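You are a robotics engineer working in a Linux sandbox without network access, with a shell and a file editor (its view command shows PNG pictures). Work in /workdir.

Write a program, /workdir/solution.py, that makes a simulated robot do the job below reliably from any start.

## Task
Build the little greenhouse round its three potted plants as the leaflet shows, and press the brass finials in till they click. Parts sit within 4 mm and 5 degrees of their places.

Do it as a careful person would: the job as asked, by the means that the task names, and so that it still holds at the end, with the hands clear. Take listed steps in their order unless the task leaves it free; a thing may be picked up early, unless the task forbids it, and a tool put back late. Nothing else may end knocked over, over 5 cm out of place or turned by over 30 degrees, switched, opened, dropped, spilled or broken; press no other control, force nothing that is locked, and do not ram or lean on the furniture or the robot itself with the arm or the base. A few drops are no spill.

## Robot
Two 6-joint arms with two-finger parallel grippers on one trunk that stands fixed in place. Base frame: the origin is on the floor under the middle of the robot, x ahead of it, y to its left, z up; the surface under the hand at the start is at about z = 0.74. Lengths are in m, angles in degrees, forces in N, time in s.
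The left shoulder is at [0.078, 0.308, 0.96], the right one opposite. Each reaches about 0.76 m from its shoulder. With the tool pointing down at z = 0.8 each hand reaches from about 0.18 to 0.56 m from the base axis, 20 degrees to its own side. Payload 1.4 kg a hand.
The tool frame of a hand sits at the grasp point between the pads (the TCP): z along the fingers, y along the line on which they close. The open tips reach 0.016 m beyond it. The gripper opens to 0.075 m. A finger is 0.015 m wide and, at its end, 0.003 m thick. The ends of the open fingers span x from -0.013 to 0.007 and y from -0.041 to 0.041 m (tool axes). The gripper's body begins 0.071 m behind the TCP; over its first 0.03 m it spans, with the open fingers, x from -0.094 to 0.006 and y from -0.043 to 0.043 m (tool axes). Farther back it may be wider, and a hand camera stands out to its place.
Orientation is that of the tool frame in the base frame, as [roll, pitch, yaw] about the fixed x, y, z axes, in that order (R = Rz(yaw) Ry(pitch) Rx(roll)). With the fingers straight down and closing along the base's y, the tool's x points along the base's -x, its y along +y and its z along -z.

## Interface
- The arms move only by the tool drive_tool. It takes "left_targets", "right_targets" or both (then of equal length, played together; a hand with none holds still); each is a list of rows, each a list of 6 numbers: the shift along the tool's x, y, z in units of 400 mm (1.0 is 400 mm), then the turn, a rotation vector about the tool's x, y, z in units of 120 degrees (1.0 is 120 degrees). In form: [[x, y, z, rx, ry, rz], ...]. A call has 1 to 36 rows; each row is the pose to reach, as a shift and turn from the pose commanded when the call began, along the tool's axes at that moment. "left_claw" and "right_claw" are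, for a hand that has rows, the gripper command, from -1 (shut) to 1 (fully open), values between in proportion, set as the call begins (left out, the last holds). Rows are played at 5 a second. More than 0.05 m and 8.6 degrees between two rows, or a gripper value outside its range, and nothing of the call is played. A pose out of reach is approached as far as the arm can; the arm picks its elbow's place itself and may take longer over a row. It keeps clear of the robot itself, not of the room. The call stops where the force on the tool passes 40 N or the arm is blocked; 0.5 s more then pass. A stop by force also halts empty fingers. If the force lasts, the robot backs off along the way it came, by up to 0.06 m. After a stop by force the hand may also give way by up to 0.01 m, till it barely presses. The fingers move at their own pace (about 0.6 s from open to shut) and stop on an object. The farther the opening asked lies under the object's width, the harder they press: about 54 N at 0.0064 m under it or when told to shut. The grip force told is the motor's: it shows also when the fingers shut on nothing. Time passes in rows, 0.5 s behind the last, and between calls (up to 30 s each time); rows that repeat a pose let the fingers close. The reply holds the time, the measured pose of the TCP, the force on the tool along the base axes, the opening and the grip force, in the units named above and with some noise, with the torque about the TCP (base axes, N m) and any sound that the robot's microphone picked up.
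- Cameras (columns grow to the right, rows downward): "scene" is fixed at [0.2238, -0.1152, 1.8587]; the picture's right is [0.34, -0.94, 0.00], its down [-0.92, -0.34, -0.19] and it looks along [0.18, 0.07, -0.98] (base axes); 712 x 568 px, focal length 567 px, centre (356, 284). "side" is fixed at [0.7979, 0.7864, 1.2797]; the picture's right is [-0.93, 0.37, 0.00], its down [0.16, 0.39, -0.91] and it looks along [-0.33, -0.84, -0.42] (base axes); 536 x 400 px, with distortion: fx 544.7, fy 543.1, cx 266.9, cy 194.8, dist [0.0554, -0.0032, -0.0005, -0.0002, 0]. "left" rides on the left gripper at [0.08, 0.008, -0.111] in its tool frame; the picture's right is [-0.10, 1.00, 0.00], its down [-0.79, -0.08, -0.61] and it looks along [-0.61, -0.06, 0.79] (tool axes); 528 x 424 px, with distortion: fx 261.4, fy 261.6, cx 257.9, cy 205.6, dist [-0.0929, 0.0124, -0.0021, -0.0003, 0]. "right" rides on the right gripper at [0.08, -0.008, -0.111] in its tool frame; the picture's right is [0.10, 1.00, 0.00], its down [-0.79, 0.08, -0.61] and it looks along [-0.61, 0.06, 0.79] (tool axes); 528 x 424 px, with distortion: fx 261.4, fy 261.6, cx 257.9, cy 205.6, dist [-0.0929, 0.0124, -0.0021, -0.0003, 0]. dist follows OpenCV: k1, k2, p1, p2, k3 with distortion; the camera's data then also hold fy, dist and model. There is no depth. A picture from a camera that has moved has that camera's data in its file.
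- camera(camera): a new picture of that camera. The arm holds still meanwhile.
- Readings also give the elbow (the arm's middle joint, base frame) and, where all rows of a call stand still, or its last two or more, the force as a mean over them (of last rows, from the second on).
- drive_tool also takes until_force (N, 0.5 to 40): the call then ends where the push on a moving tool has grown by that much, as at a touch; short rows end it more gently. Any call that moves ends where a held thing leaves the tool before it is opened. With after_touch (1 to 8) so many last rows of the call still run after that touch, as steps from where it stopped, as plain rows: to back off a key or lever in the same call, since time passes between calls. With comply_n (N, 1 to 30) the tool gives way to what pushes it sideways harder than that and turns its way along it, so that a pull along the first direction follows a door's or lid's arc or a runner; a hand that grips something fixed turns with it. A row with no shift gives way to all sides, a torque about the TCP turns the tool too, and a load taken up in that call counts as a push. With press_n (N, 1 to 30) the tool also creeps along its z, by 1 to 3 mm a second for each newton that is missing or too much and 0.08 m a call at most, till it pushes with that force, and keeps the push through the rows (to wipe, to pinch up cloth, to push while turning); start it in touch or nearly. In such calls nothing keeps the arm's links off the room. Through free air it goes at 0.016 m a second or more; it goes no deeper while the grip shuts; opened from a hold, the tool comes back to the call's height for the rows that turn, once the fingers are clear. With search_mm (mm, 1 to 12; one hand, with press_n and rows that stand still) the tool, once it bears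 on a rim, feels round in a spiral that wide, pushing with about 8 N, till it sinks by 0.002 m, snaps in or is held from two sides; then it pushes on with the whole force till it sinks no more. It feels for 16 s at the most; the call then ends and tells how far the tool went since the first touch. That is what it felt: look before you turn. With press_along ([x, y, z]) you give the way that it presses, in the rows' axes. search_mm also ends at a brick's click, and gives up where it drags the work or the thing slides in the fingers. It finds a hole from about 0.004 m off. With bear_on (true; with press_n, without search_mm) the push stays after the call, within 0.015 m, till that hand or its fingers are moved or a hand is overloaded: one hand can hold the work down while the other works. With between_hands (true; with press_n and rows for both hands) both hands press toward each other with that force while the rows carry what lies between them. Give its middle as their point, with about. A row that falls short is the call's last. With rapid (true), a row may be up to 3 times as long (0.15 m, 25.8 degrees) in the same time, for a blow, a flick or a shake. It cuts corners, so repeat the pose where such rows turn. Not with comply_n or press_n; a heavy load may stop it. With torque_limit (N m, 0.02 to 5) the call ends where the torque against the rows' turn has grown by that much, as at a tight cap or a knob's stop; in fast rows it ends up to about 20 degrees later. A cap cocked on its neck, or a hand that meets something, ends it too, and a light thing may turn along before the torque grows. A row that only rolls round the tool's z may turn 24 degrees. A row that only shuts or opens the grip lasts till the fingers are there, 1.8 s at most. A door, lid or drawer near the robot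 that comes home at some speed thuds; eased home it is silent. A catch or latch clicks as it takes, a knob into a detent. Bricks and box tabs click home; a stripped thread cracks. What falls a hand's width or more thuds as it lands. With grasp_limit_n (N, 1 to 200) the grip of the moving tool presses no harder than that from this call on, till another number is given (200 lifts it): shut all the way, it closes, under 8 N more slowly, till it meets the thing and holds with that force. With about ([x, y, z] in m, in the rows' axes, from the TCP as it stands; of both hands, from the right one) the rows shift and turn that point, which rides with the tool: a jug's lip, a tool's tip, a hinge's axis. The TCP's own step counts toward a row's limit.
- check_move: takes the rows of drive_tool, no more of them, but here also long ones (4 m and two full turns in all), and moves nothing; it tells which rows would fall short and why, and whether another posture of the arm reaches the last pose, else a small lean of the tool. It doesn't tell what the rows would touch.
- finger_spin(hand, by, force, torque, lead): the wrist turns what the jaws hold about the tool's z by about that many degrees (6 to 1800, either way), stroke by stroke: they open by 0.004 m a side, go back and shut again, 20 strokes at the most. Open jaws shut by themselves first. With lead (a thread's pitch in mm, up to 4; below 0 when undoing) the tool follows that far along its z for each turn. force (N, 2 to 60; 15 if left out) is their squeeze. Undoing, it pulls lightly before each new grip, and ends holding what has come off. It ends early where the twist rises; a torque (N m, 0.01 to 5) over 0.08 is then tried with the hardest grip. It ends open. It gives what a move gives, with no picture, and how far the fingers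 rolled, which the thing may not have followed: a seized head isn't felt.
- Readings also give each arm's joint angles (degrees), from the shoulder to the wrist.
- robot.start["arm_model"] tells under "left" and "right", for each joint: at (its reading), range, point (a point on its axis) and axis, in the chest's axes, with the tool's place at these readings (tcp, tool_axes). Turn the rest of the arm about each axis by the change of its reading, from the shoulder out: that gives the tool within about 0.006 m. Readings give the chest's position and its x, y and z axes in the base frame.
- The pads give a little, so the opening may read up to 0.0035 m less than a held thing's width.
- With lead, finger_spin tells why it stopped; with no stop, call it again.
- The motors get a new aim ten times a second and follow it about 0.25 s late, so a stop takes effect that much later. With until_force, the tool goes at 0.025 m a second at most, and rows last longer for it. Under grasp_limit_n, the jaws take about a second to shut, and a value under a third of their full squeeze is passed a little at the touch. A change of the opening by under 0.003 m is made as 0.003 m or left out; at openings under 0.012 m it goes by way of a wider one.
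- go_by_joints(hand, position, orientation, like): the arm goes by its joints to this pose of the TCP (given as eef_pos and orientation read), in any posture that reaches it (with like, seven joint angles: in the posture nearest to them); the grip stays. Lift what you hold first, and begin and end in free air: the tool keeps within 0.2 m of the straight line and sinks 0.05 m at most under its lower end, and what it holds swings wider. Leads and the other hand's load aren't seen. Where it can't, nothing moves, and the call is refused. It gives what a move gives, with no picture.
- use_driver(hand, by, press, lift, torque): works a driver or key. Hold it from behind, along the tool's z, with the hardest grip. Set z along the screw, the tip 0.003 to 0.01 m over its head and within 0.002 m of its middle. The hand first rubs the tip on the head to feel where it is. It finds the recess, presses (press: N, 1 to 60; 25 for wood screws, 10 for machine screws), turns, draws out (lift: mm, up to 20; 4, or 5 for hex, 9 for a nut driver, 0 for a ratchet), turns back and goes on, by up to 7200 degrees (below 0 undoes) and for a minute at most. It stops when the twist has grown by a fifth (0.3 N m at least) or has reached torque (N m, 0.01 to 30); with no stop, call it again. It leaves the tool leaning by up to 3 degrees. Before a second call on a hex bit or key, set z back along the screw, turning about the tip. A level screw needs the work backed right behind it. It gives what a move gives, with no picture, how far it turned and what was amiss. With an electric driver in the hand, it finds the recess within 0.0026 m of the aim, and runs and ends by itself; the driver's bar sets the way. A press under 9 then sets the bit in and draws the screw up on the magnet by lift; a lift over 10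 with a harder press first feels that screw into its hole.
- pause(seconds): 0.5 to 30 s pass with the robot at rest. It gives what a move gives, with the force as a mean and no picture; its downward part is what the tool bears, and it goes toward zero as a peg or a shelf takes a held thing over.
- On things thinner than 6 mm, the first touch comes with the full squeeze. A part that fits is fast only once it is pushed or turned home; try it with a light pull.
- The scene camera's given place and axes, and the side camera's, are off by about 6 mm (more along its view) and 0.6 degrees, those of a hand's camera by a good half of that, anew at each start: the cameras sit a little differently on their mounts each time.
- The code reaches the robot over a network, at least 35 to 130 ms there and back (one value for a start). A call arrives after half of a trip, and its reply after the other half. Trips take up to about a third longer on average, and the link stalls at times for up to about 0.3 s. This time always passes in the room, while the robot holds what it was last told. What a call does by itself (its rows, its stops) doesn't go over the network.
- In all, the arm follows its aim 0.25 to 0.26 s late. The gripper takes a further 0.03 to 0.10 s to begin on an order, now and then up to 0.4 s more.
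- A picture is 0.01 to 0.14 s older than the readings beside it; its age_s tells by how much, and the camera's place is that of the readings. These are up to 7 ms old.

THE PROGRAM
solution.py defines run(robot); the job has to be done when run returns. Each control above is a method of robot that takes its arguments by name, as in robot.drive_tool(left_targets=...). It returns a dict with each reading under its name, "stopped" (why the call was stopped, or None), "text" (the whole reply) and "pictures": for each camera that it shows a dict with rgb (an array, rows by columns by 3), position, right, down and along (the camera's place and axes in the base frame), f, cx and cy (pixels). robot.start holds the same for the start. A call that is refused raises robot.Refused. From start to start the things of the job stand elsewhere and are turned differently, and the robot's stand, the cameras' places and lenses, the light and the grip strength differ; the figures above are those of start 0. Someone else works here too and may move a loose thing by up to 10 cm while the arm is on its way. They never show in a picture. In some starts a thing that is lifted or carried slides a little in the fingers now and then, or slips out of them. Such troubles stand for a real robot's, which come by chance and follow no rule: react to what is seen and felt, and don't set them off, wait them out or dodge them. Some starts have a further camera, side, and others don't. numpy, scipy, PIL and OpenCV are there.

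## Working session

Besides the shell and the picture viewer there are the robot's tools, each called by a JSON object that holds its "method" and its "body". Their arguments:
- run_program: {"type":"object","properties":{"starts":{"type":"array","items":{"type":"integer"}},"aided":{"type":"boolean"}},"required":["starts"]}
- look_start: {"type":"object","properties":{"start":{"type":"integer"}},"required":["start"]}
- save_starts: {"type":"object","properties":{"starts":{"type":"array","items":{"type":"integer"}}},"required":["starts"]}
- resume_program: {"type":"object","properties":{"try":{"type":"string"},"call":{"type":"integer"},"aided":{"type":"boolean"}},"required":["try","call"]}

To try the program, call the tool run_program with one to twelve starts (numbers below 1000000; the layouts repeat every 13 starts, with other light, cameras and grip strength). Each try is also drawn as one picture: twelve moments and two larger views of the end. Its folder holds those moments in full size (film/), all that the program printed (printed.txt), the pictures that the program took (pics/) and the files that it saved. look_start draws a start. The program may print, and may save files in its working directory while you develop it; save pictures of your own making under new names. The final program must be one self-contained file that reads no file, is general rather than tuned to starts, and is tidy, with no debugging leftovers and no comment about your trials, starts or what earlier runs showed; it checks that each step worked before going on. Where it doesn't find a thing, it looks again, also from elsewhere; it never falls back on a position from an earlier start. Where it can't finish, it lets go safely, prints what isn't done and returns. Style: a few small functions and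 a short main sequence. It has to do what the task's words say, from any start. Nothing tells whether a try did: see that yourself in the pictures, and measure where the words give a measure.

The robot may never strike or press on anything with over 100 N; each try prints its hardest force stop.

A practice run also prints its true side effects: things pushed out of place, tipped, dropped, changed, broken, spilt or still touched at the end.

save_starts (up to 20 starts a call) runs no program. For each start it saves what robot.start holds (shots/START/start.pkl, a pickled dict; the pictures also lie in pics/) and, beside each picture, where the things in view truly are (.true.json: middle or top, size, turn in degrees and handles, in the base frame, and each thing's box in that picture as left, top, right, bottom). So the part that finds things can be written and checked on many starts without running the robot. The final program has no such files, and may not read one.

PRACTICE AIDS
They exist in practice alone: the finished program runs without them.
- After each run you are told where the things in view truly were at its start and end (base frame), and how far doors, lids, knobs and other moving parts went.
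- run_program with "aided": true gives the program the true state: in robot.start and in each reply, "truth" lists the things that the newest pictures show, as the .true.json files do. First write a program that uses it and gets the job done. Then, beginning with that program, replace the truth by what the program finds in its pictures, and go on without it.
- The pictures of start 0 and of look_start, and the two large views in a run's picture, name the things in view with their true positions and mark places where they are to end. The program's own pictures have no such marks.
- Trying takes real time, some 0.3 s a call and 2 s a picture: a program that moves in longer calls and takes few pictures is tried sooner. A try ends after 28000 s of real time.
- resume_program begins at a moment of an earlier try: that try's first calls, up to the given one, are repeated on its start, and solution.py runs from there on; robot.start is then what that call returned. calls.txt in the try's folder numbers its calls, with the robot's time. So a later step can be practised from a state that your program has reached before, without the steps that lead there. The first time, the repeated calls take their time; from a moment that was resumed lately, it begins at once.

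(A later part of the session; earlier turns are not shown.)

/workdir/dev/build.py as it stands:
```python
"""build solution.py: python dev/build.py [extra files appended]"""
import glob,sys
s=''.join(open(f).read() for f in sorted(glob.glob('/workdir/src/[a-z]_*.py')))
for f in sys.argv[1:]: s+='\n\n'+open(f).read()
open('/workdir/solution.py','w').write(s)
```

```bash
cd /workdir; ls; ls tries 2>/dev/null | tail -20; wc -l src/*.py
```

```text
__pycache__
dev
log.txt
pics
runs
shots
solution.py
src
src_023
src_028
src_030
src_031
src_032
src_036
src_037
src_038
src_039
src_040
src_041
src_042
src_043
start0
v
   127 src/a_kin.py
   328 src/b_vis.py
   220 src/c_shapes.py
   300 src/d_arm.py
   338 src/e_shop.py
   244 src/f_plan.py
   331 src/g_find.py
   612 src/h_work.py
    13 src/i_main.py
  2513 total
```

```bash
cd /workdir; cat dev/pl.sh; sh dev/pl.sh 043_start82 835 855; echo ------; sh dev/pl.sh 043_start82 950 968
```

```text
#!/bin/bash
# compact log: pl.sh RUN FROM TO
awk -v a=$2 -v b=$3 '{ if (match($0,/^\[[0-9]+\]/)) n=substr($0,2,RLENGTH-2)+0; if (n>=a && n<=b) print }' /workdir/runs/$1*/log.txt | sed -E 's/np\.(float64|int64)\(([^)]*)\)/\2/g; s/array//g; s/ +/ /g; s/\[ /[/g; s/ \]/]/g; s/-0\. /0 /g; s/0\. /0 /g; s/-?0\.\]/0]/g; s/ sd \[.*\]( BASE|$)/\1/; s/(look [lr]) \[([^ ]+ [^ ]+ [^ ]+) [^]]*\]/\1 [\2]/; s/\] ([lr]) \[([^ ]+ [^ ]+ [^ ]+) [^]]*\]/] \1 [\2]/' | cut -c1-200
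[849] settle False 14 [0.3 1.2 -0.8] [0 0.2 0.3] n 1.4 bend 121
[850] REPLY drive_tool stopped in row 1 (right hand): the force on the tool passed its limit at 40 N (the readings are from after the stop); the commanded pose is now the measured one None
[851] grip 200 op 16.4 [-0.2 1.5 0.9 0.4 -0.1 0.3] q [58. 26. 45. -18. 9. -11.]
[853] A setback: the fingers have missed the finial.
[853] peer (['finial'], ([-167.5, 112.2]))
------
[955] settle True 8 [0.3 0.3 -1.3] [0.1 0.1 0.2] n 0.9 bend 120
[956] grip 200 op 11.5 [5.1 7.8 4.7 1.7 -1.8 -0.2] q [58. 26. 44. -20 8. -11.]
[957] set_down ('right', ([309.5, -246. , 754.9]))
[960] look r [1.3 -0.5 0.3] finial 0.91 [-6.2 0.3 -2.9 -0.3 1. 0]
[962] sink True 1 [[-0.1, -1.1, -0.7]] F [-2.7 -4.3 16.]
[964] REPLY drive_tool stopped in row 1 (right hand): the force on the tool passed its limit at 40 N (the readings are from after the stop); the commanded pose is now the measured one None
```

```bash
cd /workdir; sh dev/pl.sh 043_start82 800 870; echo ------; sh dev/pl.sh 043_start82 925 990; ls runs/043_start82*/
```

```text
[806] settle True 13 [-0.5 0.1 -1.1] [0.3 0 0] n 0.8 bend 51
[808] look r [0.3 -0.7 0.8] l [-0.2 -0.2 0] ridge 0.86 [0 0 -0.1 0 0 0]
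[810] settle True 2 [0 -0.5 -1.8] [0.4 0.1 -0.2] n 0.9 bend 51
[811] dip 13.9 [-0.2 -0.4 -13.4] F [-2.2 -2.3 -0.8]
[811] sink True 0 [[0.5, -0.0, 0.5], [0.3, -0.0, -1.3]] F [-2.2 -2.3 -0.8]
[812] sink True 1 [[0.6, 0.1, -0.8], [0.3, 0.1, -1.1]] F [4. 3.3 2.1]
[815] look r [-0.1 0.4 -0.3] l [-0.1 -0.1 0] ridge 0.87 [0.1 -0.1 -0.1 -0.1 -0.1 0]
[819] look r [-0.1 0.1 1.] l [-0.1 -0.1 0] ridge 0.92 [0.3 0 0 0.1 0 0.2]
[819] DONE ridge [-0.2 0.1 0.3 0 0 0.4]
[819] === 15 finial t=1461 real=1520
[824] stock ro 0.98 ro 0.83 fi 0.42 fi 0.34
[824] pick cost 3.4
[824] take ('finial', 'right', 'at', ([-161.7, 131.6, 5.9]), 'tilt', 37.0, 'w', 12.0, ([-9.5, 0 , 26.3]))
[827] look r [0 -1.2 -1.8] finial 0.59 [0 0.8 3.2 0 0 0]
[829] look r [-0.1 -0.9 -0.7] finial 0.67 [0 0 0 0 0 0]
[831] look r [-0.4 0.1 -0.2] finial 0.73 [0 0 0 0 0 0]
[833] look r [0.5 -0.3 -0.1] finial 0.73 [0 0 0 0 0 0]
[834] settle True 1 [-0.3 0.1 -0.3] [-0.3 0.1 0.1] n 0.3 bend 121
[849] settle False 14 [0.3 1.2 -0.8] [0 0.2 0.3] n 1.4 bend 121
[850] REPLY drive_tool stopped in row 1 (right hand): the force on the tool passed its limit at 40 N (the readings are from after the stop); the commanded pose is now the measured one None
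[851] grip 200 op 16.4 [-0.2 1.5 0.9 0.4 -0.1 0.3] q [58. 26. 45. -18. 9. -11.]
[853] A setback: the fingers have missed the finial.
[853] peer (['finial'], ([-167.5, 112.2]))
[858] look l [-0.3 -0.5 0.3] 
[859] search eye ['finial'] []
[862] search scene camera ['finial'] [('finial', 0.15, [158.0, -422.0, -3.0])]
[862] peer (['finial'], ([174.4, -426.3]))
[865] look r [0.3 1.1 0.6] 
[866] search eye ['finial'] []
[866] peer (['finial'], ([-180., 420]))
[869] look l [0.5 -1.1 0.9] 
[870] search eye ['finial'] []
[870] peer (['finial'], ([10., 420]))
------
[925] look l [0.8 -0.8 1.4] 
[926] search eye ['finial'] []
[926] peer (['finial'], ([10., 270]))
[929] look l [-0.2 -0.3 0.8] 
[930] search eye ['finial'] []
[930] peer (['finial'], ([-180., 120]))
[933] look l [0.8 -0.3 1.2] 
[934] search eye ['finial'] [('finial', 0.37, [-163.0, 128.0, 6.0])]
[934] inspect (' ', ([-168.5, 111.5, 5.9]))
[937] look l [1.1 -0.2 0.6] finial 0.46 [0 -0.2 -0.6 0 0 0]
[937] stock ro 0.98 ro 0.83 fi 0.33 fi 0.00
[937] pick cost 4.4
[937] take ('finial', 'right', 'at', ([-162.9, 128.2, 5.9]), 'tilt', 37.0, 'w', 12.0, ([-9.5, 0 , 26.3]))
[942] look r [-0.9 -0.8 -1.7] finial 0.59 [0 0 0 0 0 0]
[944] look r [0.8 -0.7 -0.5] finial 0.67 [0 -0.1 -1. 0 0 0]
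[946] look r [-0.8 -0.1 -0.3] finial 0.74 [0 0 0 0 0 0]
[946] settle True 0 [0.2 -0.6 -0.4] [0.1 0 0] n 0.4 bend 121
[955] settle True 8 [0.3 0.3 -1.3] [0.1 0.1 0.2] n 0.9 bend 120
[956] grip 200 op 11.5 [5.1 7.8 4.7 1.7 -1.8 -0.2] q [58. 26. 44. -20 8. -11.]
[957] set_down ('right', ([309.5, -246. , 754.9]))
[960] look r [1.3 -0.5 0.3] finial 0.91 [-6.2 0.3 -2.9 -0.3 1. 0]
[962] sink True 1 [[-0.1, -1.1, -0.7]] F [-2.7 -4.3 16.]
[964] REPLY drive_tool stopped in row 1 (right hand): the force on the tool passed its limit at 40 N (the readings are from after the stop); the commanded pose is now the measured one None
[969] stock ro 0.98 ro 0.83 fi 0.33 fi 0.41
[969] pick cost 3.4
[969] take ('finial', 'right', 'at', ([-136.7, -170 , 5.9]), 'tilt', 37.0, 'w', 12.0, ([-9.5, 0 , 26.3]))
[972] look r [0.8 -0.9 -0.4] finial 0.64 [0 0.8 -4.4 0 0 0]
[974] look r [0.4 -0.4 0.2] finial 0.69 [0 0 0 0 0 0]
[976] look r [0.1 -0.4 -0.5] finial 0.67 [0 0 0 0 0 0]
[978] look r [0.5 -0.1 0.6] finial 0.74 [0 0 0 0 0 0]
[979] settle True 1 [-1.6 0 -1.1] [0.1 0.2 -0.1] n 0.5 bend 135
[980] settle True 0 [-0.8 1.1 -1.] [0.1 0.2 0] n 0.8 bend 136
[981] grip 200 op 11.5 [-0.1 0.2 -0.1 0.1 0.2 -0.2] q [-7. 14. 59. 13. 37. -84.]
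[982] set_in_place ('right', 'opening', 11.5, 'tilt', 52.0, 'drop', 0.002)
[984] blur [1.05, 1.18, 1.25] 0.6s
[988] look r [0.4 0.4 1.] l [-0.6 -0.4 0.6] finial 0.73 [-0.5 0 1. 0.4 1.9 0]
calls.txt
film
film.png
log.pkl
log.txt
look0015.jpg
look0015.pkl
look0018.jpg
look0018.pkl
look0021.jpg
look0021.pkl
look0030.jpg
look0030.pkl
look0033.jpg
look0033.pkl
look0036.jpg
look0036.pkl
look0042.jpg
look0042.pkl
look0046.jpg
look0046.pkl
look0050.jpg
look0050.pkl
look0053.jpg
look0053.pkl
look0057.jpg
look0057.pkl
look0061.jpg
look0061.pkl
look0065.jpg
look0065.pkl
look0069.jpg
look0069.pkl
look0073.jpg
look0073.pkl
look0077.jpg
look0077.pkl
look0081.jpg
look0081.pkl
look0084.jpg
look0084.pkl
look0086.jpg
look0086.pkl
look0088.jpg
look0088.pkl
look0101.jpg
look0101.pkl
look0106.jpg
look0106.pkl
look0114.jpg
look0114.pkl
look0118.jpg
look0118.pkl
look0129.jpg
look0129.pkl
look0131.jpg
look0131.pkl
look0133.jpg
look0133.pkl
look0144.jpg
look0144.pkl
look0153.jpg
look0153.pkl
look0158.jpg
look0158.pkl
look0162.jpg
look0162.pkl
look0171.jpg
look0171.pkl
look0173.jpg
look0173.pkl
look0175.jpg
look0175.pkl
look0184.jpg
look0184.pkl
look0188.jpg
look0188.pkl
look0193.jpg
look0193.pkl
look0197.jpg
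look0197.pkl
look0206.jpg
look0206.pkl
look0208.jpg
look0208.pkl
look0210.jpg
look0210.pkl
look0228.jpg
look0228.pkl
look0230.jpg
look0230.pkl
look0232.jpg
look0232.pkl
look0247.jpg
look0247.pkl
look0253.jpg
look0253.pkl
look0260.jpg
look0260.pkl
look0264.jpg
look0264.pkl
look0275.jpg
look0275.pkl
look0277.jpg
look0277.pkl
look0279.jpg
look0279.pkl
look0290.jpg
look0290.pkl
look0294.jpg
look0294.pkl
look0298.jpg
look0298.pkl
look0306.jpg
look0306.pkl
look0310.jpg
look0310.pkl
look0319.jpg
look0319.pkl
look0321.jpg
look0321.pkl
look0323.jpg
look0323.pkl
look0332.jpg
look0332.pkl
look0336.jpg
look0336.pkl
look0346.jpg
look0346.pkl
look0350.jpg
look0350.pkl
look0359.jpg
look0359.pkl
look0361.jpg
look0361.pkl
look0363.jpg
look0363.pkl
look0365.jpg
look0365.pkl
look0367.jpg
look0367.pkl
look0376.jpg
look0376.pkl
look0383.jpg
look0383.pkl
look0389.jpg
look0389.pkl
look0393.jpg
look0393.pkl
look0402.jpg
look0402.pkl
look0404.jpg
look0404.pkl
look0406.jpg
look0406.pkl
look0408.jpg
look0408.pkl
look0410.jpg
look0410.pkl
look0422.jpg
look0422.pkl
look0427.jpg
look0427.pkl
look0446.jpg
look0446.pkl
look0459.jpg
look0459.pkl
look0475.jpg
look0475.pkl
look0479.jpg
look0479.pkl
look0489.jpg
look0489.pkl
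look0491.jpg
look0491.pkl
look0493.jpg
look0493.pkl
look0502.jpg
look0502.pkl
look0508.jpg
look0508.pkl
look0524.jpg
look0524.pkl
look0536.jpg
look0536.pkl
look0540.jpg
look0540.pkl
look0548.jpg
look0548.pkl
look0550.jpg
look0550.pkl
look0552.jpg
look0552.pkl
look0554.jpg
look0554.pkl
look0556.jpg
look0556.pkl
look0568.jpg
look0568.pkl
look0572.jpg
look0572.pkl
look0582.jpg
look0582.pkl
look0591.jpg
look0591.pkl
look0595.jpg
look0595.pkl
look0603.jpg
look0603.pkl
look0605.jpg
look0605.pkl
look0607.jpg
look0607.pkl
look0618.jpg
look0618.pkl
look0623.jpg
look0623.pkl
look0630.jpg
look0630.pkl
look0639.jpg
look0639.pkl
look0648.jpg
look0648.pkl
look0652.jpg
look0652.pkl
look0660.jpg
look0660.pkl
look0662.jpg
look0662.pkl
look0664.jpg
look0664.pkl
look0673.jpg
look0673.pkl
look0678.jpg
look0678.pkl
look0684.jpg
look0684.pkl
look0688.jpg
look0688.pkl
look0696.jpg
look0696.pkl
look0698.jpg
look0698.pkl
look0700.jpg
look0700.pkl
look0712.jpg
look0712.pkl
look0716.jpg
look0716.pkl
look0722.jpg
look0722.pkl
look0726.jpg
look0726.pkl
look0735.jpg
look0735.pkl
look0737.jpg
look0737.pkl
look0739.jpg
look0739.pkl
look0741.jpg
look0741.pkl
look0755.jpg
look0755.pkl
look0762.jpg
look0762.pkl
look0767.jpg
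look0767.pkl
look0771.jpg
look0771.pkl
look0780.jpg
look0780.pkl
look0782.jpg
look0782.pkl
look0784.jpg
look0784.pkl
look0793.jpg
look0793.pkl
look0808.jpg
look0808.pkl
look0815.jpg
look0815.pkl
look0819.jpg
look0819.pkl
look0827.jpg
look0827.pkl
look0829.jpg
look0829.pkl
look0831.jpg
look0831.pkl
look0833.jpg
look0833.pkl
look0858.jpg
look0858.pkl
look0865.jpg
look0865.pkl
look0869.jpg
look0869.pkl
look0873.jpg
look0873.pkl
look0877.jpg
look0877.pkl
look0881.jpg
look0881.pkl
look0885.jpg
look0885.pkl
look0889.jpg
look0889.pkl
look0893.jpg
look0893.pkl
look0897.jpg
look0897.pkl
look0901.jpg
look0901.pkl
look0905.jpg
look0905.pkl
look0909.jpg
look0909.pkl
look0913.jpg
look0913.pkl
look0917.jpg
look0917.pkl
look0921.jpg
look0921.pkl
look0925.jpg
look0925.pkl
look0929.jpg
look0929.pkl
look0933.jpg
look0933.pkl
look0937.jpg
look0937.pkl
look0942.jpg
look0942.pkl
look0944.jpg
look0944.pkl
look0946.jpg
look0946.pkl
look0960.jpg
look0960.pkl
look0972.jpg
look0972.pkl
look0974.jpg
look0974.pkl
look0976.jpg
look0976.pkl
look0978.jpg
look0978.pkl
look0988.jpg
look0988.pkl
look0993.jpg
look0993.pkl
look1000.jpg
look1000.pkl
look1004.jpg
look1004.pkl
look1009.jpg
look1009.pkl
look1011.jpg
look1011.pkl
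look1013.jpg
look1013.pkl
look1028.jpg
look1028.pkl
look1031.jpg
look1031.pkl
look1033.jpg
look1033.pkl
look1043.jpg
look1043.pkl
look1050.jpg
look1050.pkl
look1060.jpg
look1060.pkl
look1064.jpg
look1064.pkl
look1069.jpg
look1069.pkl
look1071.jpg
look1071.pkl
look1073.jpg
look1073.pkl
look1092.jpg
look1092.pkl
look1094.jpg
look1094.pkl
look1096.jpg
look1096.pkl
look1107.jpg
look1107.pkl
look1114.jpg
look1114.pkl
look1123.jpg
look1123.pkl
look1127.jpg
look1127.pkl
look1135.jpg
look1135.pkl
look1137.jpg
look1137.pkl
look1139.jpg
look1139.pkl
look1150.jpg
look1150.pkl
look1153.jpg
look1153.pkl
look1159.jpg
look1159.pkl
look1163.jpg
look1163.pkl
look1173.jpg
look1173.pkl
look1175.jpg
look1175.pkl
look1178.jpg
look1178.pkl
pics
printed.txt
search0008.pkl
search0039.pkl
search0043.pkl
search0047.pkl
search0054.pkl
search0058.pkl
search0062.pkl
search0066.pkl
search0070.pkl
search0074.pkl
search0078.pkl
search0859.pkl
search0862.pkl
search0866.pkl
search0870.pkl
search0874.pkl
search0878.pkl
search0882.pkl
search0886.pkl
search0890.pkl
search0894.pkl
search0898.pkl
search0902.pkl
search0906.pkl
search0910.pkl
search0914.pkl
search0918.pkl
search0922.pkl
search0926.pkl
search0930.pkl
search0934.pkl
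solution.py
step00_38.pkl
step01_118.pkl
step02_162.pkl
step03_197.pkl
step04_264.pkl
step05_310.pkl
step06_350.pkl
step07_393.pkl
step08_479.pkl
step09_540.pkl
step10_595.pkl
step11_652.pkl
step12_688.pkl
step13_726.pkl
step14_771.pkl
step15_819.pkl
step16_1018.pkl
step17_1080.pkl
step18_1127.pkl
```

```bash
cd /workdir; cat src/h_work.py
```

```text
# ---------------------------------------------------------------- taking, passing and setting parts

HOVER = 0.007


def raised(T, height):
    return pose(height * Z) @ T


def held_grip(arm):
    return Grips(inv(arm.held.local)[None], np.array([arm.held.width]), np.zeros(1))


def attach(arm, part, grip):
    """Hang a part on the hand that has shut on it. The pads centre it and turn it square."""
    slip = twist_of(inv(arm.body.pose) @ part.pose @ grip.poses[0]) * (1, 0, 1, 0, 1, 0)
    part.put(arm.body, nudge(slip) @ inv(grip.poses[0]), doubt(1.2, 1.5))
    arm.held, part.width, part.home, part.plain = part, grip.widths[0], None, 0.0


def straddle(shop, part, grip):
    """A grip set off a little where a finger would come close to what is beside the part. For a finial, which the pads
    turn square, it may also be turned and opened less."""
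    T, count = part.pose @ grip.poses[0], 5 if part.tiny else 1
    shift, yaw, less = np.array(list(itertools.product(range(-5, 6), (0, -8, 8, -16, 16)[:count], (0, 2.5, 5)[:count]))).T
    poses = pose(apply(T, PADS), turn(Z, yaw)) @ pose(-apply(T, PADS)) @ T @ pose(np.outer(shift / 1000, Y))
    gaps = 1000 * clearance(hand_balls(raised(poses, 0.003), grip.opening() - less / 1000), shop.standing(but=part), 0.004)
    slack = 500 * grip.spread + 2.5 - less / 2 - np.abs(shift) - np.abs(yaw) / 10
    i = (np.minimum(gaps, slack) + 0.2 * slack).argmax()
    return Grips(inv(part.pose) @ poses[i:i + 1], grip.widths, grip.costs, grip.spread - less[i] / 1000)


def last_halt(shop, part, grip, way):
    """How far short of a grip the fingers can still be lined up without catching on what stands beside the part."""
    distances = mm(12, 18, 24)
    poses = pose(distances[:, None, None] * way) @ part.pose @ grip.poses[0] @ pose(mm((0, -6, 0), (0, 0, 0), (0, 6, 0)))
    return distances[(clearance(hand_balls(poses, grip.opening()[0]), shop.standing(but=part)).min(1) > 0.003).argmax()]


def reach_round(shop, arm, part, grip, way, eyes, halt=0.012):
    """Bring the open fingers round a part, looking again at each stage."""
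    target = lambda distance: pose(distance * way) @ part.pose @ grip.poses[0]

    def approach(distance, pace):
        if arm.room(arm.ik(target(distance))) < 0 or not arm.line(target(distance), pace):
            raise Trouble(f"the {part.name} is out of reach")

    for distance in (STANDOFF, halt):
        for _ in range(2):
            approach(distance, 0.01)
            if not shop.look(eyes, part) and part.due > 25 and distance == STANDOFF and part.hangs_on(shop.mat):
                raise Trouble(f"the {part.name} no longer shows")
            miss = norm(arm.misses(target(distance), PADS))[0]
            if miss > 0.025:
                part.inspected = False
                raise Trouble(f"the {part.name} has moved")
            if miss < 0.004:
                break
    arm.settle(target(halt), PADS, (max(grip.spread / 2 - 0.0048, 0.0012), 0.004, 0.06), 6)
    approach(0, 0.004)
    arm.settle(target(0), PADS, (0.0012, 0.0018, 0.035))
    if norm(arm.misses(target(0), PADS))[0] > 0.004:
        part.inspected = False
        raise Trouble(f"the fingers do not get round the {part.name}")


def shut(shop, arm, grip):
    """Shut the fingers. If what they meet is not as wide as it should be, open them again and say False."""
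    width = grip.widths[0]
    arm.grip(0.0)
    if max(width - 0.004, 0.0009) < arm.opening < width + 0.003:
        return True
    arm.grip(max(grip.opening()[0], min(arm.opening + 0.01, OPEN)))
    shop.draw_off(arm)
    return False


def lift(shop, arm, start):
    """Draw the held part straight up from a tool pose. If it jams in its rack, set it back rather than drag the rack along."""
    part, T, aside = arm.held, highest(shop, arm, start, (0.05, 0.04, 0.032)), 0 * Z
    for _ in range(3):
        arm.follow(arm.ik(pose(aside + np.linspace(0 * Z, (T - start)[:3, 3], 8)) @ start))
        miss = arm.misses(T, PADS)[0]
        if miss[2] < (0.024 if part.name in LOOSE else 0.014):
            return
        aside = aside + miss * (1, 1, 0)
    arm.line(start, 0.005, free=False)
    let_go(shop, arm)
    part.unsettle(5, 4)
    raise Trouble(f"the {part.name} is stuck")


def take(shop, part, arm, grip, way):
    """Pick a part up, unless it turns out to lie so differently that the grip has to be chosen anew."""
    opening, before = grip.opening()[0], part.pose
    starts = arm.ik(pose(np.array([[0.03], [0.015], [0]]) * unit(way + Z) + STANDOFF * way) @ part.pose @ grip.poses[0])
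    gaps = np.where(arm.room(starts) > 2, shop.gaps(arm, starts, opening, shop.standing()), -1)
    shop.go(arm, starts[np.minimum(gaps, 0.015).argmax()], opening)
    if not (shop.look([arm], part) or shop.look([arm], part)):
        shop.forget(part)
        raise Trouble(f"the {part.name} is not where it was seen")
    if norm(apply(part.pose, part.kind.feet) - apply(before, part.kind.feet)).max() > (0.005 if part.tiny else 0.008):
        return
    fitted = straddle(shop, part, grip)
    if fitted.spread < grip.spread:
        arm.grip(fitted.opening()[0])
    reach_round(shop, arm, part, fitted, way, [arm], last_halt(shop, part, fitted, way))
    start = arm.body.pose
    if not shut(shop, arm, fitted):
        shop.forget(part)
        raise Trouble(f"the fingers have missed the {part.name}")
    attach(arm, part, grip)
    lift(shop, arm, start)


def let_go(shop, arm):
    part, arm.held = arm.held, None
    arm.relax()
    arm.grip(min(part.width + 0.011, OPEN))
    part.put(shop.mat, inv(shop.mat.pose) @ part.pose, doubt(1.5, 2))
    shop.draw_off(arm)


def fitting_pose(shop, part, goal, depth, height):
    """The pose of a part at some height over its goal on the base, moved as the parts that take it are moved from their places."""
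    mates = [p for p in shop.parts if p.home is not None and p.name not in POTS]
    feet, shifts = apply(raised(goal, height), part.kind.feet), []
    for foot, entry in zip(feet, apply(raised(goal, depth), part.kind.feet)):
        gaps = [m.shape.distance(apply(inv(m.home), entry))[0] for m in mates]
        mate = mates[np.argmin(gaps)] if min(gaps, default=1) < 0.012 else None
        shifts.append(apply(mate.local @ inv(mate.home), foot)[0] - foot if mate else 0 * foot)
    middle, shifts = feet.mean(0), np.array(shifts)
    levers = np.cross(np.eye(3), (feet - middle)[:, None]).transpose(0, 2, 1).reshape(-1, 3)
    tilt = np.linalg.solve(levers.T @ levers + 1e-4 * np.eye(3), levers.T @ shifts.ravel())
    return shop.base.pose @ pose(middle + shifts.mean(0), rot(tilt)) @ pose(-middle) @ raised(goal, height)


def clicked(shop, part):
    return part.name == "finial" and ("snap" in shop.heard or "click" in shop.heard)


def height_left(arm, T, feet):
    return -arm.misses(T, feet)[:, 2].min()


def astray(arm, T, feet):
    return norm(arm.misses(T, feet)[:, :2]).max()


def sink(arm, T, feet, within, force, caught=0):
    """Lower the held part to a tool pose in short moves. Where it catches, bear on it with a sway, up to this force."""
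    least = height_left(arm, T, feet)
    while (left := height_left(arm, T, feet)) > within and caught <= (3 if force else 1) and astray(arm, T, feet) < 0.008:
        step = min(left, 0.003 if caught else 0.008)
        if caught < 2:
            arm.follow(arm.straight(raised(T, left - step - 0.001 - 0.002 * caught), 0.004), free=False)
        else:
            arm.push(force * (caught - 1) / 2, feet, 0.3)
            arm.relax()
        caught = caught + 1 if least - height_left(arm, T, feet) < step / 3 else 0
        least = min(least, height_left(arm, T, feet))
    return left <= within


def see_held(shop, eyes, part):
    """Look at the held part. Gives how far from their supposed places over the base its feet turn out to be."""
    feet = lambda: apply(inv(shop.base.pose) @ part.pose, part.kind.feet)
    before = feet()
    if not (shop.look(eyes, part) or shop.look(eyes, part)):
        raise Trouble(f"the {part.name} does not show in the hand")
    return norm((feet() - before) * (1, 1, 0.5)).max()


def rise(arm, T):
    """Take the held part straight up to the height of a tool pose."""
    arm.line(raised(arm.body.pose, max(arm.misses(T, arm.held.feet())[:, 2].max(), 0)), 0.005, free=False)


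def dip_in(shop, arm, eyes, tool, depth, aside):
    """Line the held part up over an opening and dip it in. False if it meets the rim."""
    part, bite = arm.held, min(depth, 0.005)
    within, sure = (part.kind.leeway, 0.003, 0.022), True
    for _ in range(4):
        feet, T = part.feet(), arm.over(pose(aside) @ tool(depth), HOVER)
        if sure and worst(arm.amiss(T, feet, within)[0]) < 1.3:
            break
        near = norm(arm.misses(T, feet)).max() < 0.005
        if arm.settle(T, feet, within) and near and sure:
            break
        sure = see_held(shop, eyes, part) < 0.0015
    feet, T = part.feet(), tool(depth - bite)
    for more in (0, 0.002, 0.005, 0.009):
        if height_left(arm, T, feet) > bite / 2 and (not more or astray(arm, T, feet) < 0.004):
            arm.dip(more + height_left(arm, T, feet))
    return astray(arm, T, feet) < 0.004 and sink(arm, T, feet, bite / 2, part.kind.force, 2) and astray(arm, T, feet) < 0.004


def enter(shop, arm, eyes, tool, depth):
    """Get the held part started in its opening. Where it meets the rim, lift it and try a little aside."""
    part, bearing, spread = arm.held, shop.random.uniform(0, 360), 0.002 if arm.shunned else 0.001
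    for attempt in range(5):
        aside = turn(Z, bearing + 120 * attempt) @ X * spread * (attempt > 1)
        if all(dip_in(shop, arm, eyes, tool, height, aside) for height in (depth, *part.kind.slots)):
            return True
        rise(arm, tool(depth + HOVER + 0.002))
        part.unsettle(1.5, 2)
        shop.jolt(1.5)
        see_held(shop, eyes, part)
    return False


def lower(shop, arm, eyes, tool, height):
    """Bring a part that has entered its opening down to a height, and see that it has truly got there."""
    part = arm.held
    for _ in range(3):
        sink(arm, tool(height), part.feet(), 0.0012, part.kind.force)
        arm.relax()
        part.unsettle(1.5, 2)
        shop.jolt(1.5)
        shop.look(eyes, part)
        if astray(arm, tool(height), part.feet()) > 0.004:
            return False
        if height_left(arm, tool(height), part.feet()) < 0.0025:
            return True
    return False


def guide_in(shop, arm, eyes, tool, depth, drop):
    """Take the held part from over its opening to where it is let go. A pane may turn in the fingers once it runs in its slots."""
    slots = arm.held.kind.slots
    if not enter(shop, arm, eyes, tool, depth):
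        return False
    if slots:
        arm.grip(0.0, 15)
    return all(lower(shop, arm, eyes, tool, height) for height in [0.6 * top for top in slots] + [drop])


def highest(shop, arm, T, heights):
    """The tool pose raised by the first of these heights that the arm reaches with room to spare."""
    poses = raised(T, np.array(heights)[:, None])
    q = arm.ik(poses)
    easy = (arm.room(q) > 2) & (shop.gaps(arm, q, arm.opening, shop.standing()) > 0.01)
    return poses[easy.argmax() if easy.any() else -1]


def post_watcher(shop, arm, tool, depth):
    """Bring the other hand's camera to where it adds most to the sight of the held part's feet. Gives the arms to look from."""
    part, other = arm.held, shop.other(arm)
    points = np.vstack([apply(tool(depth + h) @ part.local, part.kind.feet) for h in (0, 0.012)] + [apply(tool(depth) @ part.local, part.shape.middle)])
    ghosts = arm.bodies + [b for h in (0, depth / 2) for b in arm.ghost(tool(h))] + arm.ghost(tool(0) @ pose(-STANDOFF * Z))
    ghosts += [Body("load", part.shape, None, tool(h) @ part.local) for h in (depth / 2, depth + 0.02)]
    judge = lambda ways: 3 * np.log(shop.blur(arm, tool(depth + HOVER), ways))
    return [arm] + [other] * shop.watch(other, points, ghosts, judge=judge)


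def set_in_place(shop, arm, depth, goal, drop):
    """Line the held part up over its place under both cameras, lower it in and let go."""
    part = arm.held
    tool = lambda height: fitting_pose(shop, part, goal, depth, height) @ inv(part.local)
    shop.go(arm, arm.ik(highest(shop, arm, tool(depth), (0.03, 0.022, 0.015))))
    eyes, feet = post_watcher(shop, arm, tool, depth), part.feet()
    part.unsettle(2.5, 3.5)
    see_held(shop, eyes, part)
    if norm(part.feet() - feet).max() > 0.006:
        return
    if not (guide_in(shop, arm, eyes, tool, depth, drop) or clicked(shop, part)):
        rise(arm, tool(depth + 0.015))
        arm.grip(0.0)
        shop.jolt(3)
        raise Trouble(f"the {part.name} does not go in")
    let_go(shop, arm)
    part.put(shop.base, inv(shop.base.pose) @ fitting_pose(shop, part, goal, depth, 0), doubt(1.5, 1.5))
    shop.jolt(1.5)
    if not shop.look(eyes, part):
        shop.forget(part)
        raise Trouble(f"the {part.name} does not show at its place")


def set_down(shop, arm, spot):
    """Lay the held part on a free spot of the mat."""
    part = arm.held
    shop.go(arm, arm.ik(raised(spot, 0.025) @ inv(part.local)))
    part.unsettle(2.5, 3.5)
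    part.inspected &= shop.look([arm], part)
    T, middle = spot @ inv(part.local), apply(part.local, part.shape.middle)
    arm.line(raised(T, 0.006), free=False)
    sink(arm, T, middle, 0.001, 0)
    if height_left(arm, T, middle) > 0.007:
        arm.line(raised(T, 0.03), free=False)
        raise Trouble(f"something is in the way of laying the {part.name} down")
    let_go(shop, arm)
    part.put(shop.mat, *lying(part.shape, *apply(part.local, part.shape.middle)[0, :2], (inv(shop.mat.pose) @ spot)[:3, :3]))


def meeting(shop, arm, plan, grip):
    """Joint angles at which an arm offers its part, and those from which the other comes to take it with this grip."""
    part, other = arm.held, shop.other(arm)
    meetings = plan.meetings(arm, 3000)
    takes = meetings @ part.local @ grip.poses[0]
    poses = [(arm, meetings), (arm, meetings @ pose(-0.05 * Z)), (other, takes), (other, takes @ pose(-0.05 * Z))]
    left = np.min([a.room(a.ik(T)) for a, T in poses], 0)
    costs = np.where(left > 4, 6 * norm(arm.ik(meetings) - arm.q) - np.minimum(left, 25) + 8 * arm.qualms(meetings), np.inf)
    costs += np.maximum(np.degrees(np.max([a.ik(T)[:, 2] for a, T in poses], 0)) - 25, 0)  # the robot holds a tightly folded arm back
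    if part.name in POTS:
        costs += 200 * (1 - (meetings @ part.local)[:, 2, 2])
    for i in best_few(costs, 60):
        q = np.array([a.ik(T[i]) for a, T in poses])
        gaps = shop.gaps(arm, q[:2], arm.opening, shop.standing()), shop.gaps(other, q[2:], 0.03, shop.standing())
        if np.min(gaps) > 0.025 and shop.gaps(other, q[2:], 0.03, arm.ghost(meetings[i])).min() > 0.008:
            return q[0], q[3]
    raise Trouble("the hands find no place to meet")


def hand_over(shop, arm, plan, grip):
    """Pass the held part to the other hand."""
    part, other = arm.held, shop.other(arm)
    offer, approach = meeting(shop, arm, plan, grip)
    shop.go(arm, offer)
    shop.go(other, approach, grip.opening()[0])
    part.unsettle(2.5, 3.5)
    shop.look([other, arm], part)
    reach_round(shop, other, part, grip, -other.body.pose[:3, 2], [other, arm])
    if not shut(shop, other, grip):
        raise Trouble(f"the {other.hand} hand has missed the {part.name}")
    opening, arm.held = min(part.width + 0.016, OPEN), None
    attach(other, part, grip)
    arm.grip(opening)
    arm.line(arm.body.pose @ pose(-0.05 * Z))
    shop.park(arm)


def clamps(ridge, finial):
    """Grips on the ridge with one finger under its end and the other over the finial that stands in it, and the way out."""
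    end = np.sign(apply(inv(ridge.pose), finial.middle())[0, 1])
    yaw, dip, flip = np.array(list(itertools.product(np.arange(0, 360, 7.5), (4, 8, 12, 17), (-90, 90)))).T
    R = turn(Z, yaw) @ turn(Y, 90 + dip) @ turn(Z, flip)
    edge = 1 / np.maximum(np.abs(np.cos(np.radians(yaw))) / 6, np.abs(np.sin(np.radians(yaw))) / 9)
    square = np.degrees(edge / 44)  # the dip at which the lower pad, on the ridge's edge, faces the finial's tip
    poses = pose(mm(0, 76.5 * end, 21.5), R) @ pose(np.outer(0.004 - TIP[0, 2] + dip / 10000, Z))
    ways = unit(end * Y - poses[:, :3, 2] * (1, 1, 0)) @ ridge.pose[:3, :3].T
    return Grips(poses, np.full(len(R), 0.045), ((dip - 0.8 * square) / 6) ** 2), ways


def clinch(shop, finial):
    """Press a finial home between the fingers. A push from above alone would tip the ridge, whose end overhangs."""
    ridge = next(p for p in shop.parts if p.name == "ridge")
    grips, ways = clamps(ridge, finial)
    passage = [ways * distance for distance in (0, 0.012, STANDOFF, 0.05)]
    costs = np.array([ease_along(arm, ridge.pose @ grips.poses, passage, grips.opening(), shop.standing(), np.zeros(len(grips)))
                      for arm in shop.arms]) + grips.costs
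    if not np.isfinite(costs.min()):
        raise Trouble("neither hand can press the finial")
    side, i = np.unravel_index(costs.argmin(), costs.shape)
    arm, grip, way = shop.arms[side], grips[i], ways[i]
    shop.go(arm, arm.ik(pose(0.05 * way) @ ridge.pose @ grip.poses[0]), grip.opening()[0])
    shop.look([arm], ridge)
    try:
        reach_round(shop, arm, ridge, grip, way, [arm])
        arm.relax()
        before = arm.body.pose
        for force in (30, 200):
            if not clicked(shop, finial):
                arm.grip(0.0, force)
        lacking = 0.0 if clicked(shop, finial) else grip.widths[0] - arm.opening
        if lacking < 0.0014 and (height_left(arm, before, PADS) > 0.0008 or not clicked(shop, finial)):
            arm.push(5, PADS)  # shutting may have raised the ridge off its seat
        arm.relax()
        arm.grip(grip.opening()[0])
    finally:
        arm.line(pose(0.05 * way) @ ridge.pose @ grip.poses[0], 0.007)
    shop.jolt(1.5)
    if lacking > 0.008:
        shop.forget(finial)
    elif lacking >= 0.0014:  # on its head it sinks in deeper
        finial.turn_over()
    if not clicked(shop, finial):
        raise Trouble("the finial has not clicked")


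# ---------------------------------------------------------------- sliding the mat, so that the arms reach the far side of the kit

# A rack by which the mat is drawn, the point about which it then swings, and how near the rack may come to the robot.
HANDLE, PIVOT, NEAREST = mm(-105, 200, 3.5), mm(-35, -515, 0), 0.32


def lay_aside(shop):
    """Lay on the mat what a hand holds. True if both hands are empty already."""
    if not (arm := shop.holder()):
        return True
    set_down(shop, arm, Plan(shop, arm.held, np.eye(4), 0).refuge(arm))


def handle_grip(shop, arm, goal):
    """The tool pose on the mat with which the fingers straddle the handle best, both here and with the mat at the goal."""
    yaw, lean = np.array(list(itertools.product((90, -90), (0, -12, 12, -24, 24)))).T
    poses = pose(HANDLE, turn(Z, yaw) @ turn(Y, 180 + lean)) @ pose(-TIP[0])
    costs = ease_along(arm, shop.mat.pose @ poses, [0.002 * Z, 0.03 * Z, 0.06 * Z], 0.036, shop.standing(), np.zeros(len(poses)))
    costs += ease_along(arm, goal @ poses, [0 * Z, 0.06 * Z], 0.036, [], np.zeros(len(poses))) + np.abs(lean) / 24
    house = [p for p in shop.parts if p.home is not None]
    for mat in (shop.mat.pose, goal):
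        balls = carried(shop.mat.pose @ inv(mat), arm.balls(arm.ik(mat @ poses), 0.036)[0])
        costs += 150 * (0.04 - clearance(balls, house, 0.04))
    if not np.isfinite(costs.min()):
        raise Trouble("the mat can't be taken by its rack")
    return poses[costs.argmin()]


def drag(arm, goal):
    """Bring a hand that draws a load to a pose in short strokes, easing its weight and leaning in more till it yields."""
    start, force = arm.body.pose, 6
    way = arm.misses(goal, TIP)[0] * (1, 1, 0)
    gone = lambda: -arm.misses(start, TIP)[0] @ unit(way)
    while (before := gone()) < norm(way) - 0.003 and force < 21:
        stroke = min(0.012, norm(way) - before)
        T = start @ nudge(twist_of(inv(start) @ goal) * (before + stroke) / norm(way))
        heading = unit(arm.misses(T, TIP)[0] * (1, 1, 0) + (0.024 - stroke) * unit(way))
        arm.line(T, 0.004, False, arm.torques(force * heading + 7 * Z, TIP))
        force += 2 * (gone() - before < stroke / 2) - (gone() - before > stroke + 0.003)


def lies_at(shop, goal):
    return norm(apply(goal, HANDLE) - apply(shop.mat.pose, HANDLE))[0] < 0.012


def slide(shop, goal):
    """Have one go at sliding the mat to a pose."""
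    arm = shop.arms[0]
    grip = handle_grip(shop, arm, goal)
    T = shop.mat.pose @ grip
    shop.go(arm, arm.ik(raised(T, 0.06)), 0.036)
    try:
        for height in (0.025, 0.012, 0):
            shop.look([arm])
            arm.line(raised(T, height))
            arm.settle(raised(T, height), PADS, (0.002, 0.002 if height else 0.0015, 0.035), 6)
        arm.grip(0.0)
        if not 0.015 < arm.opening < 0.022:
            raise Trouble("the fingers have missed the rack")
        held, goal = inv(arm.body.pose) @ shop.mat.pose, raised(goal, height_left(arm, T, TIP))
        try:
            drag(arm, goal @ grip)
            arm.relax()
        finally:
            (x, y, _), (ahead, aside, _) = apply(arm.body.pose @ held, HANDLE)[0], (arm.body.pose @ held)[:3, 0]
            shop.mat.put(None, pose((x, y, MAT_TOP), turn(Z, np.degrees(np.arctan2(aside, ahead)))) @ pose(-HANDLE * (1, 1, 0)))
    finally:
        arm.grip(0.036)
        arm.line(raised(arm.body.pose, 0.06))


def stands(shop):
    """The mat's pose as it lay at first, and drawn near."""
    home = pose(-0.007 * X) @ shop.room.pose
    swing = np.degrees(max(apply(home, HANDLE)[0, 0] - NEAREST, 0) / (HANDLE - PIVOT)[1])
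    return home, home @ pose(PIVOT, turn(Z, swing)) @ pose(-PIVOT)


def move_mat(shop, goal):
    """Get the mat to a pose. Parts that it would sweep off the table are lifted onto it first."""
    def advance():
        if not lay_aside(shop):
            return False
        take_stock(shop)
        if lies_at(shop, goal):
            return True
        middles = {p: apply(p.local, p.shape.middle)[0] for p in shop.parts if p.parent is shop.mat}
        beside = [p for p, middle in middles.items() if margin(middle) < 0.01 and middle[0] < 0.1]
        if beside and goal[0, 3] < shop.mat.pose[0, 3]:
            pick(shop, *Plan(shop, beside[0], np.eye(4), 0).easiest_grip())
        else:
            slide(shop, goal)

    return lies_at(shop, goal) or persist(shop, advance, 24)


# ---------------------------------------------------------------- the steps of the leaflet

def persist(shop, work, tries):
    """Repeat some work, whatever goes wrong in it, till it says that it is done."""
    for arm in shop.arms:
        arm.shunned.clear()
    for _ in range(tries):
        try:
            if work():
                return True
        except (Trouble, ValueError, IndexError) as trouble:
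            print(f"A setback: {trouble}.")
            for arm in shop.arms:
                arm.shunned.append(arm.body.pose)
    return False


def pick(shop, cost, part, *first):
    if shop.holder():
        raise Trouble("a hand is not free")
    if not np.isfinite(cost):
        shop.forget(part)
        raise Trouble(f"no grip on the {part.name} will do")
    take(shop, part, *first)


def open_steps(shop):
    homes = [part.home[:3, 3] for part in shop.parts if part.home is not None]
    return [step for step in STEPS if not any(norm(step[1][:3, 3] - home) < 0.001 for home in homes)]


class Step:
    """A step of the leaflet: a part of some name is to go to a place on the base."""

    def __init__(self, shop, name, place, depth):
        self.shop, self.name, self.place, self.depth = shop, name, place, depth / 1000
        self.searches = self.slides = self.goes = 0

    def plan(self, part):
        return Plan(self.shop, part, self.place, self.depth)

    def best_pick(self):
        """How to take up the part that is easiest to build in. One that sits badly at the place comes first."""
        parts = spare(self.shop, self.name)
        parts = [part for part in parts if part.parent is self.shop.base] or parts
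        return min((self.plan(part).first_grip() for part in parts), key=lambda first: first[0])

    def best_stand(self):
        """Where the mat should lie: near for the posts and panes, and later where it is unless the step gets much easier."""
        mat, (home, near) = self.shop.mat, stands(self.shop)
        if self.name in POTS or self.name in ("post", "wide", "narrow"):
            return mat.local if self.name in POTS else near
        here, there, cost = mat.local, home if lies_at(self.shop, near) else near, self.best_pick()[0]
        if cost < SLIDING:
            return here
        mat.local = there
        try:
            return there if self.best_pick()[0] + SLIDING < cost else here
        finally:
            mat.local = here

    def fetch(self):
        shop = self.shop
        take_stock(shop, self.name)
        if not spare(shop, self.name):
            self.searches += 1
            raise (Trouble if self.searches < 3 else GivingUp)(f"no {self.name} is in sight")
        if self.sitting():
            return
        if self.slides < 2 and not lies_at(shop, stand := self.best_stand()):
            self.slides += 1
            move_mat(shop, stand)
        pick(shop, *self.best_pick())

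    def carry_on(self, arm):
        """Take the held part one stage nearer to its place. A ridge that keeps failing may have its notches on top."""
        if self.name == "ridge" and self.goes == 3:
            arm.held.turn_over()
            self.goes = 0
        plan = self.plan(arm.held)
        _, what, how = plan.onward(arm, held_grip(arm))[0]
        if what == "place":
            self.goes += 1
            set_in_place(self.shop, arm, self.depth, *how)
        elif what == "pass":
            hand_over(self.shop, arm, plan, how)
        elif what or not arm.held.kind.slots:
            set_down(self.shop, arm, how if what else plan.refuge(arm))
        else:
            raise Trouble(f"no way on is found for the {self.name} pane")

    def sitting(self):
        """The part that has been seen to sit at the place, if there is one, and which way round it does."""
        for part, goal in itertools.product(spare(self.shop, self.name), self.place @ KINDS[self.name].turns):
            if part.parent is self.shop.base and off_place(part, goal) < (0.008 if self.name == "finial" else 0.0036):
                return part, goal

    def advance(self):
        """Do the next thing that is called for. True once the part is built in, or an earlier step is open again."""
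        if open_steps(self.shop)[0][1] is not self.place:
            return True
        if arm := self.shop.holder():
            self.carry_on(arm) if arm.held.name == self.name else lay_aside(self.shop)
        elif not self.sitting():
            self.fetch()
        if not self.sitting():
            return False
        part, goal = self.sitting()
        if self.name == "finial" and not clicked(self.shop, part):
            clinch(self.shop, part)
        part.home = goal
        return True

    def do(self):
        self.shop.berths[len(RACKED):], self.shop.heard = [(self.name, self.shop.base, self.place)], ""
        if not persist(self.shop, self.advance, 24):
            raise GivingUp(f"the {self.name} can't be built in")


def build(shop):
    """Take the steps in order, put the mat back, and make good what has come off meanwhile."""
    for _ in range(len(STEPS) + 5):
        if not open_steps(shop):
            move_mat(shop, stands(shop)[0])
            persist(shop, lambda: take_stock(shop) or True, 3)
        if not open_steps(shop):
            return
        Step(shop, *open_steps(shop)[0]).do()


def stand_down(shop):
    """Lay down whatever is still held, put the mat back, and take the hands away."""
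    if persist(shop, lambda: lay_aside(shop), 5) and not move_mat(shop, stands(shop)[0]):
        print("The mat is not back at its place.")
    persist(shop, lambda: shop.clear_away() or True, 4)
```

View /workdir/runs/043_start82/film.png

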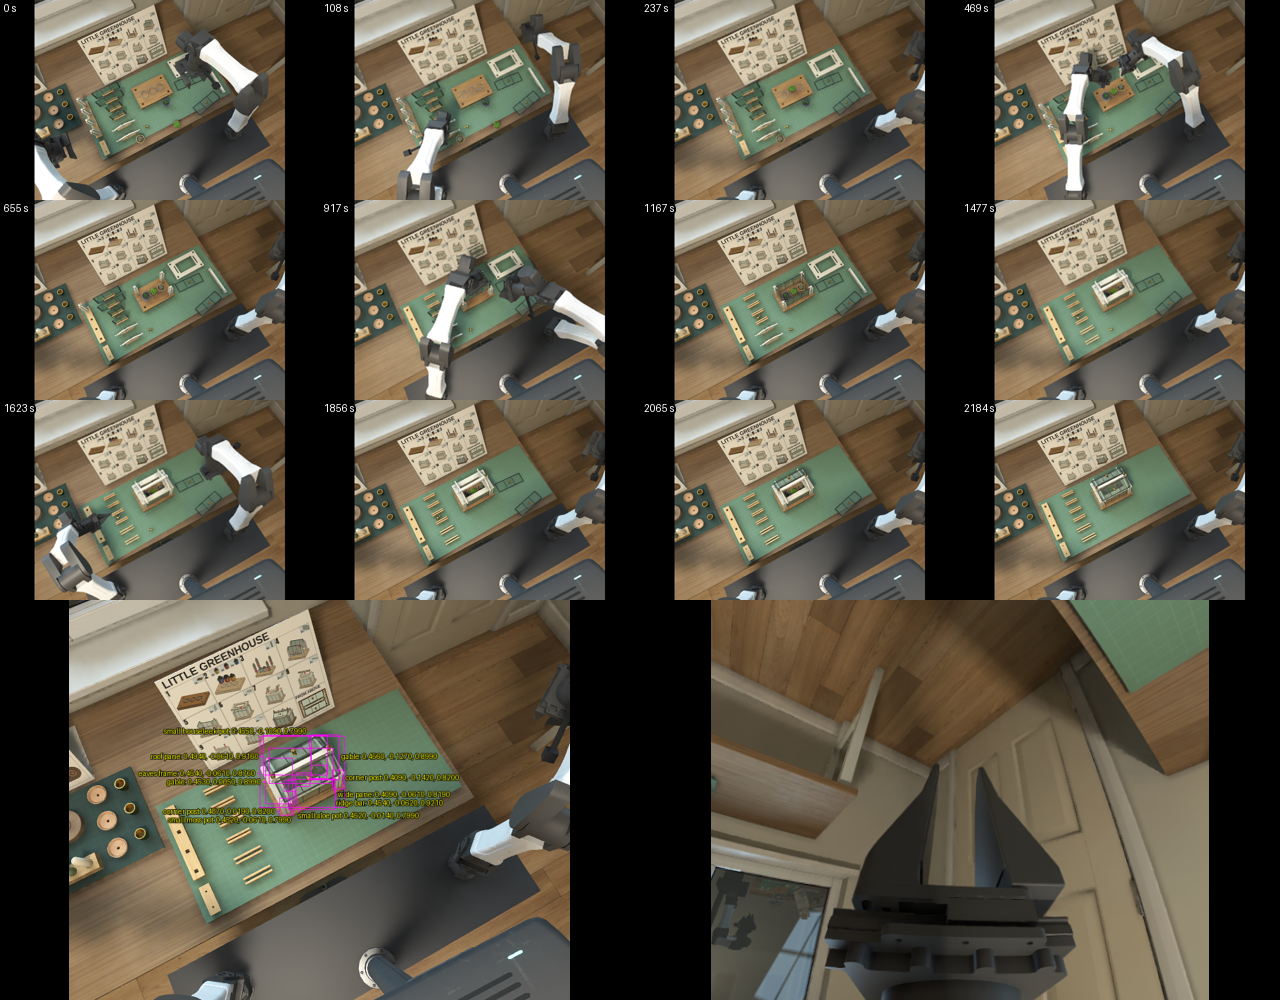

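```bash
cd /workdir; python dev/build.py; python -m py_compile solution.py && wc solution.py; grep -n "open(\|pickle\|import \|log(\|/workdir\|print(" solution.py | head -40
```

```text
  2513  16841 129536 solution.py
2:import copy
3:import itertools
4:from collections import Counter
6:import cv2
7:import numpy as np
8:from scipy.linalg import block_diag
9:from scipy.spatial.transform import Rotation
141:    r, g, b = np.moveaxis(np.log(np.asarray(rgb, np.float32) + 12), -1, 0)
1684:    _, green, blue = np.moveaxis(np.log(sample(view.rgb, uv) + 4), -1, 0)
2142:    judge = lambda ways: 3 * np.log(shop.blur(arm, tool(depth + HOVER), ways))
2377:            print(f"A setback: {trouble}.")
2499:        print("The mat is not back at its place.")
2509:        print(f"Stopped: {reason}.")
2513:        print(f"Not built in: {', '.join(left)}." if left else "The greenhouse is built.")
```

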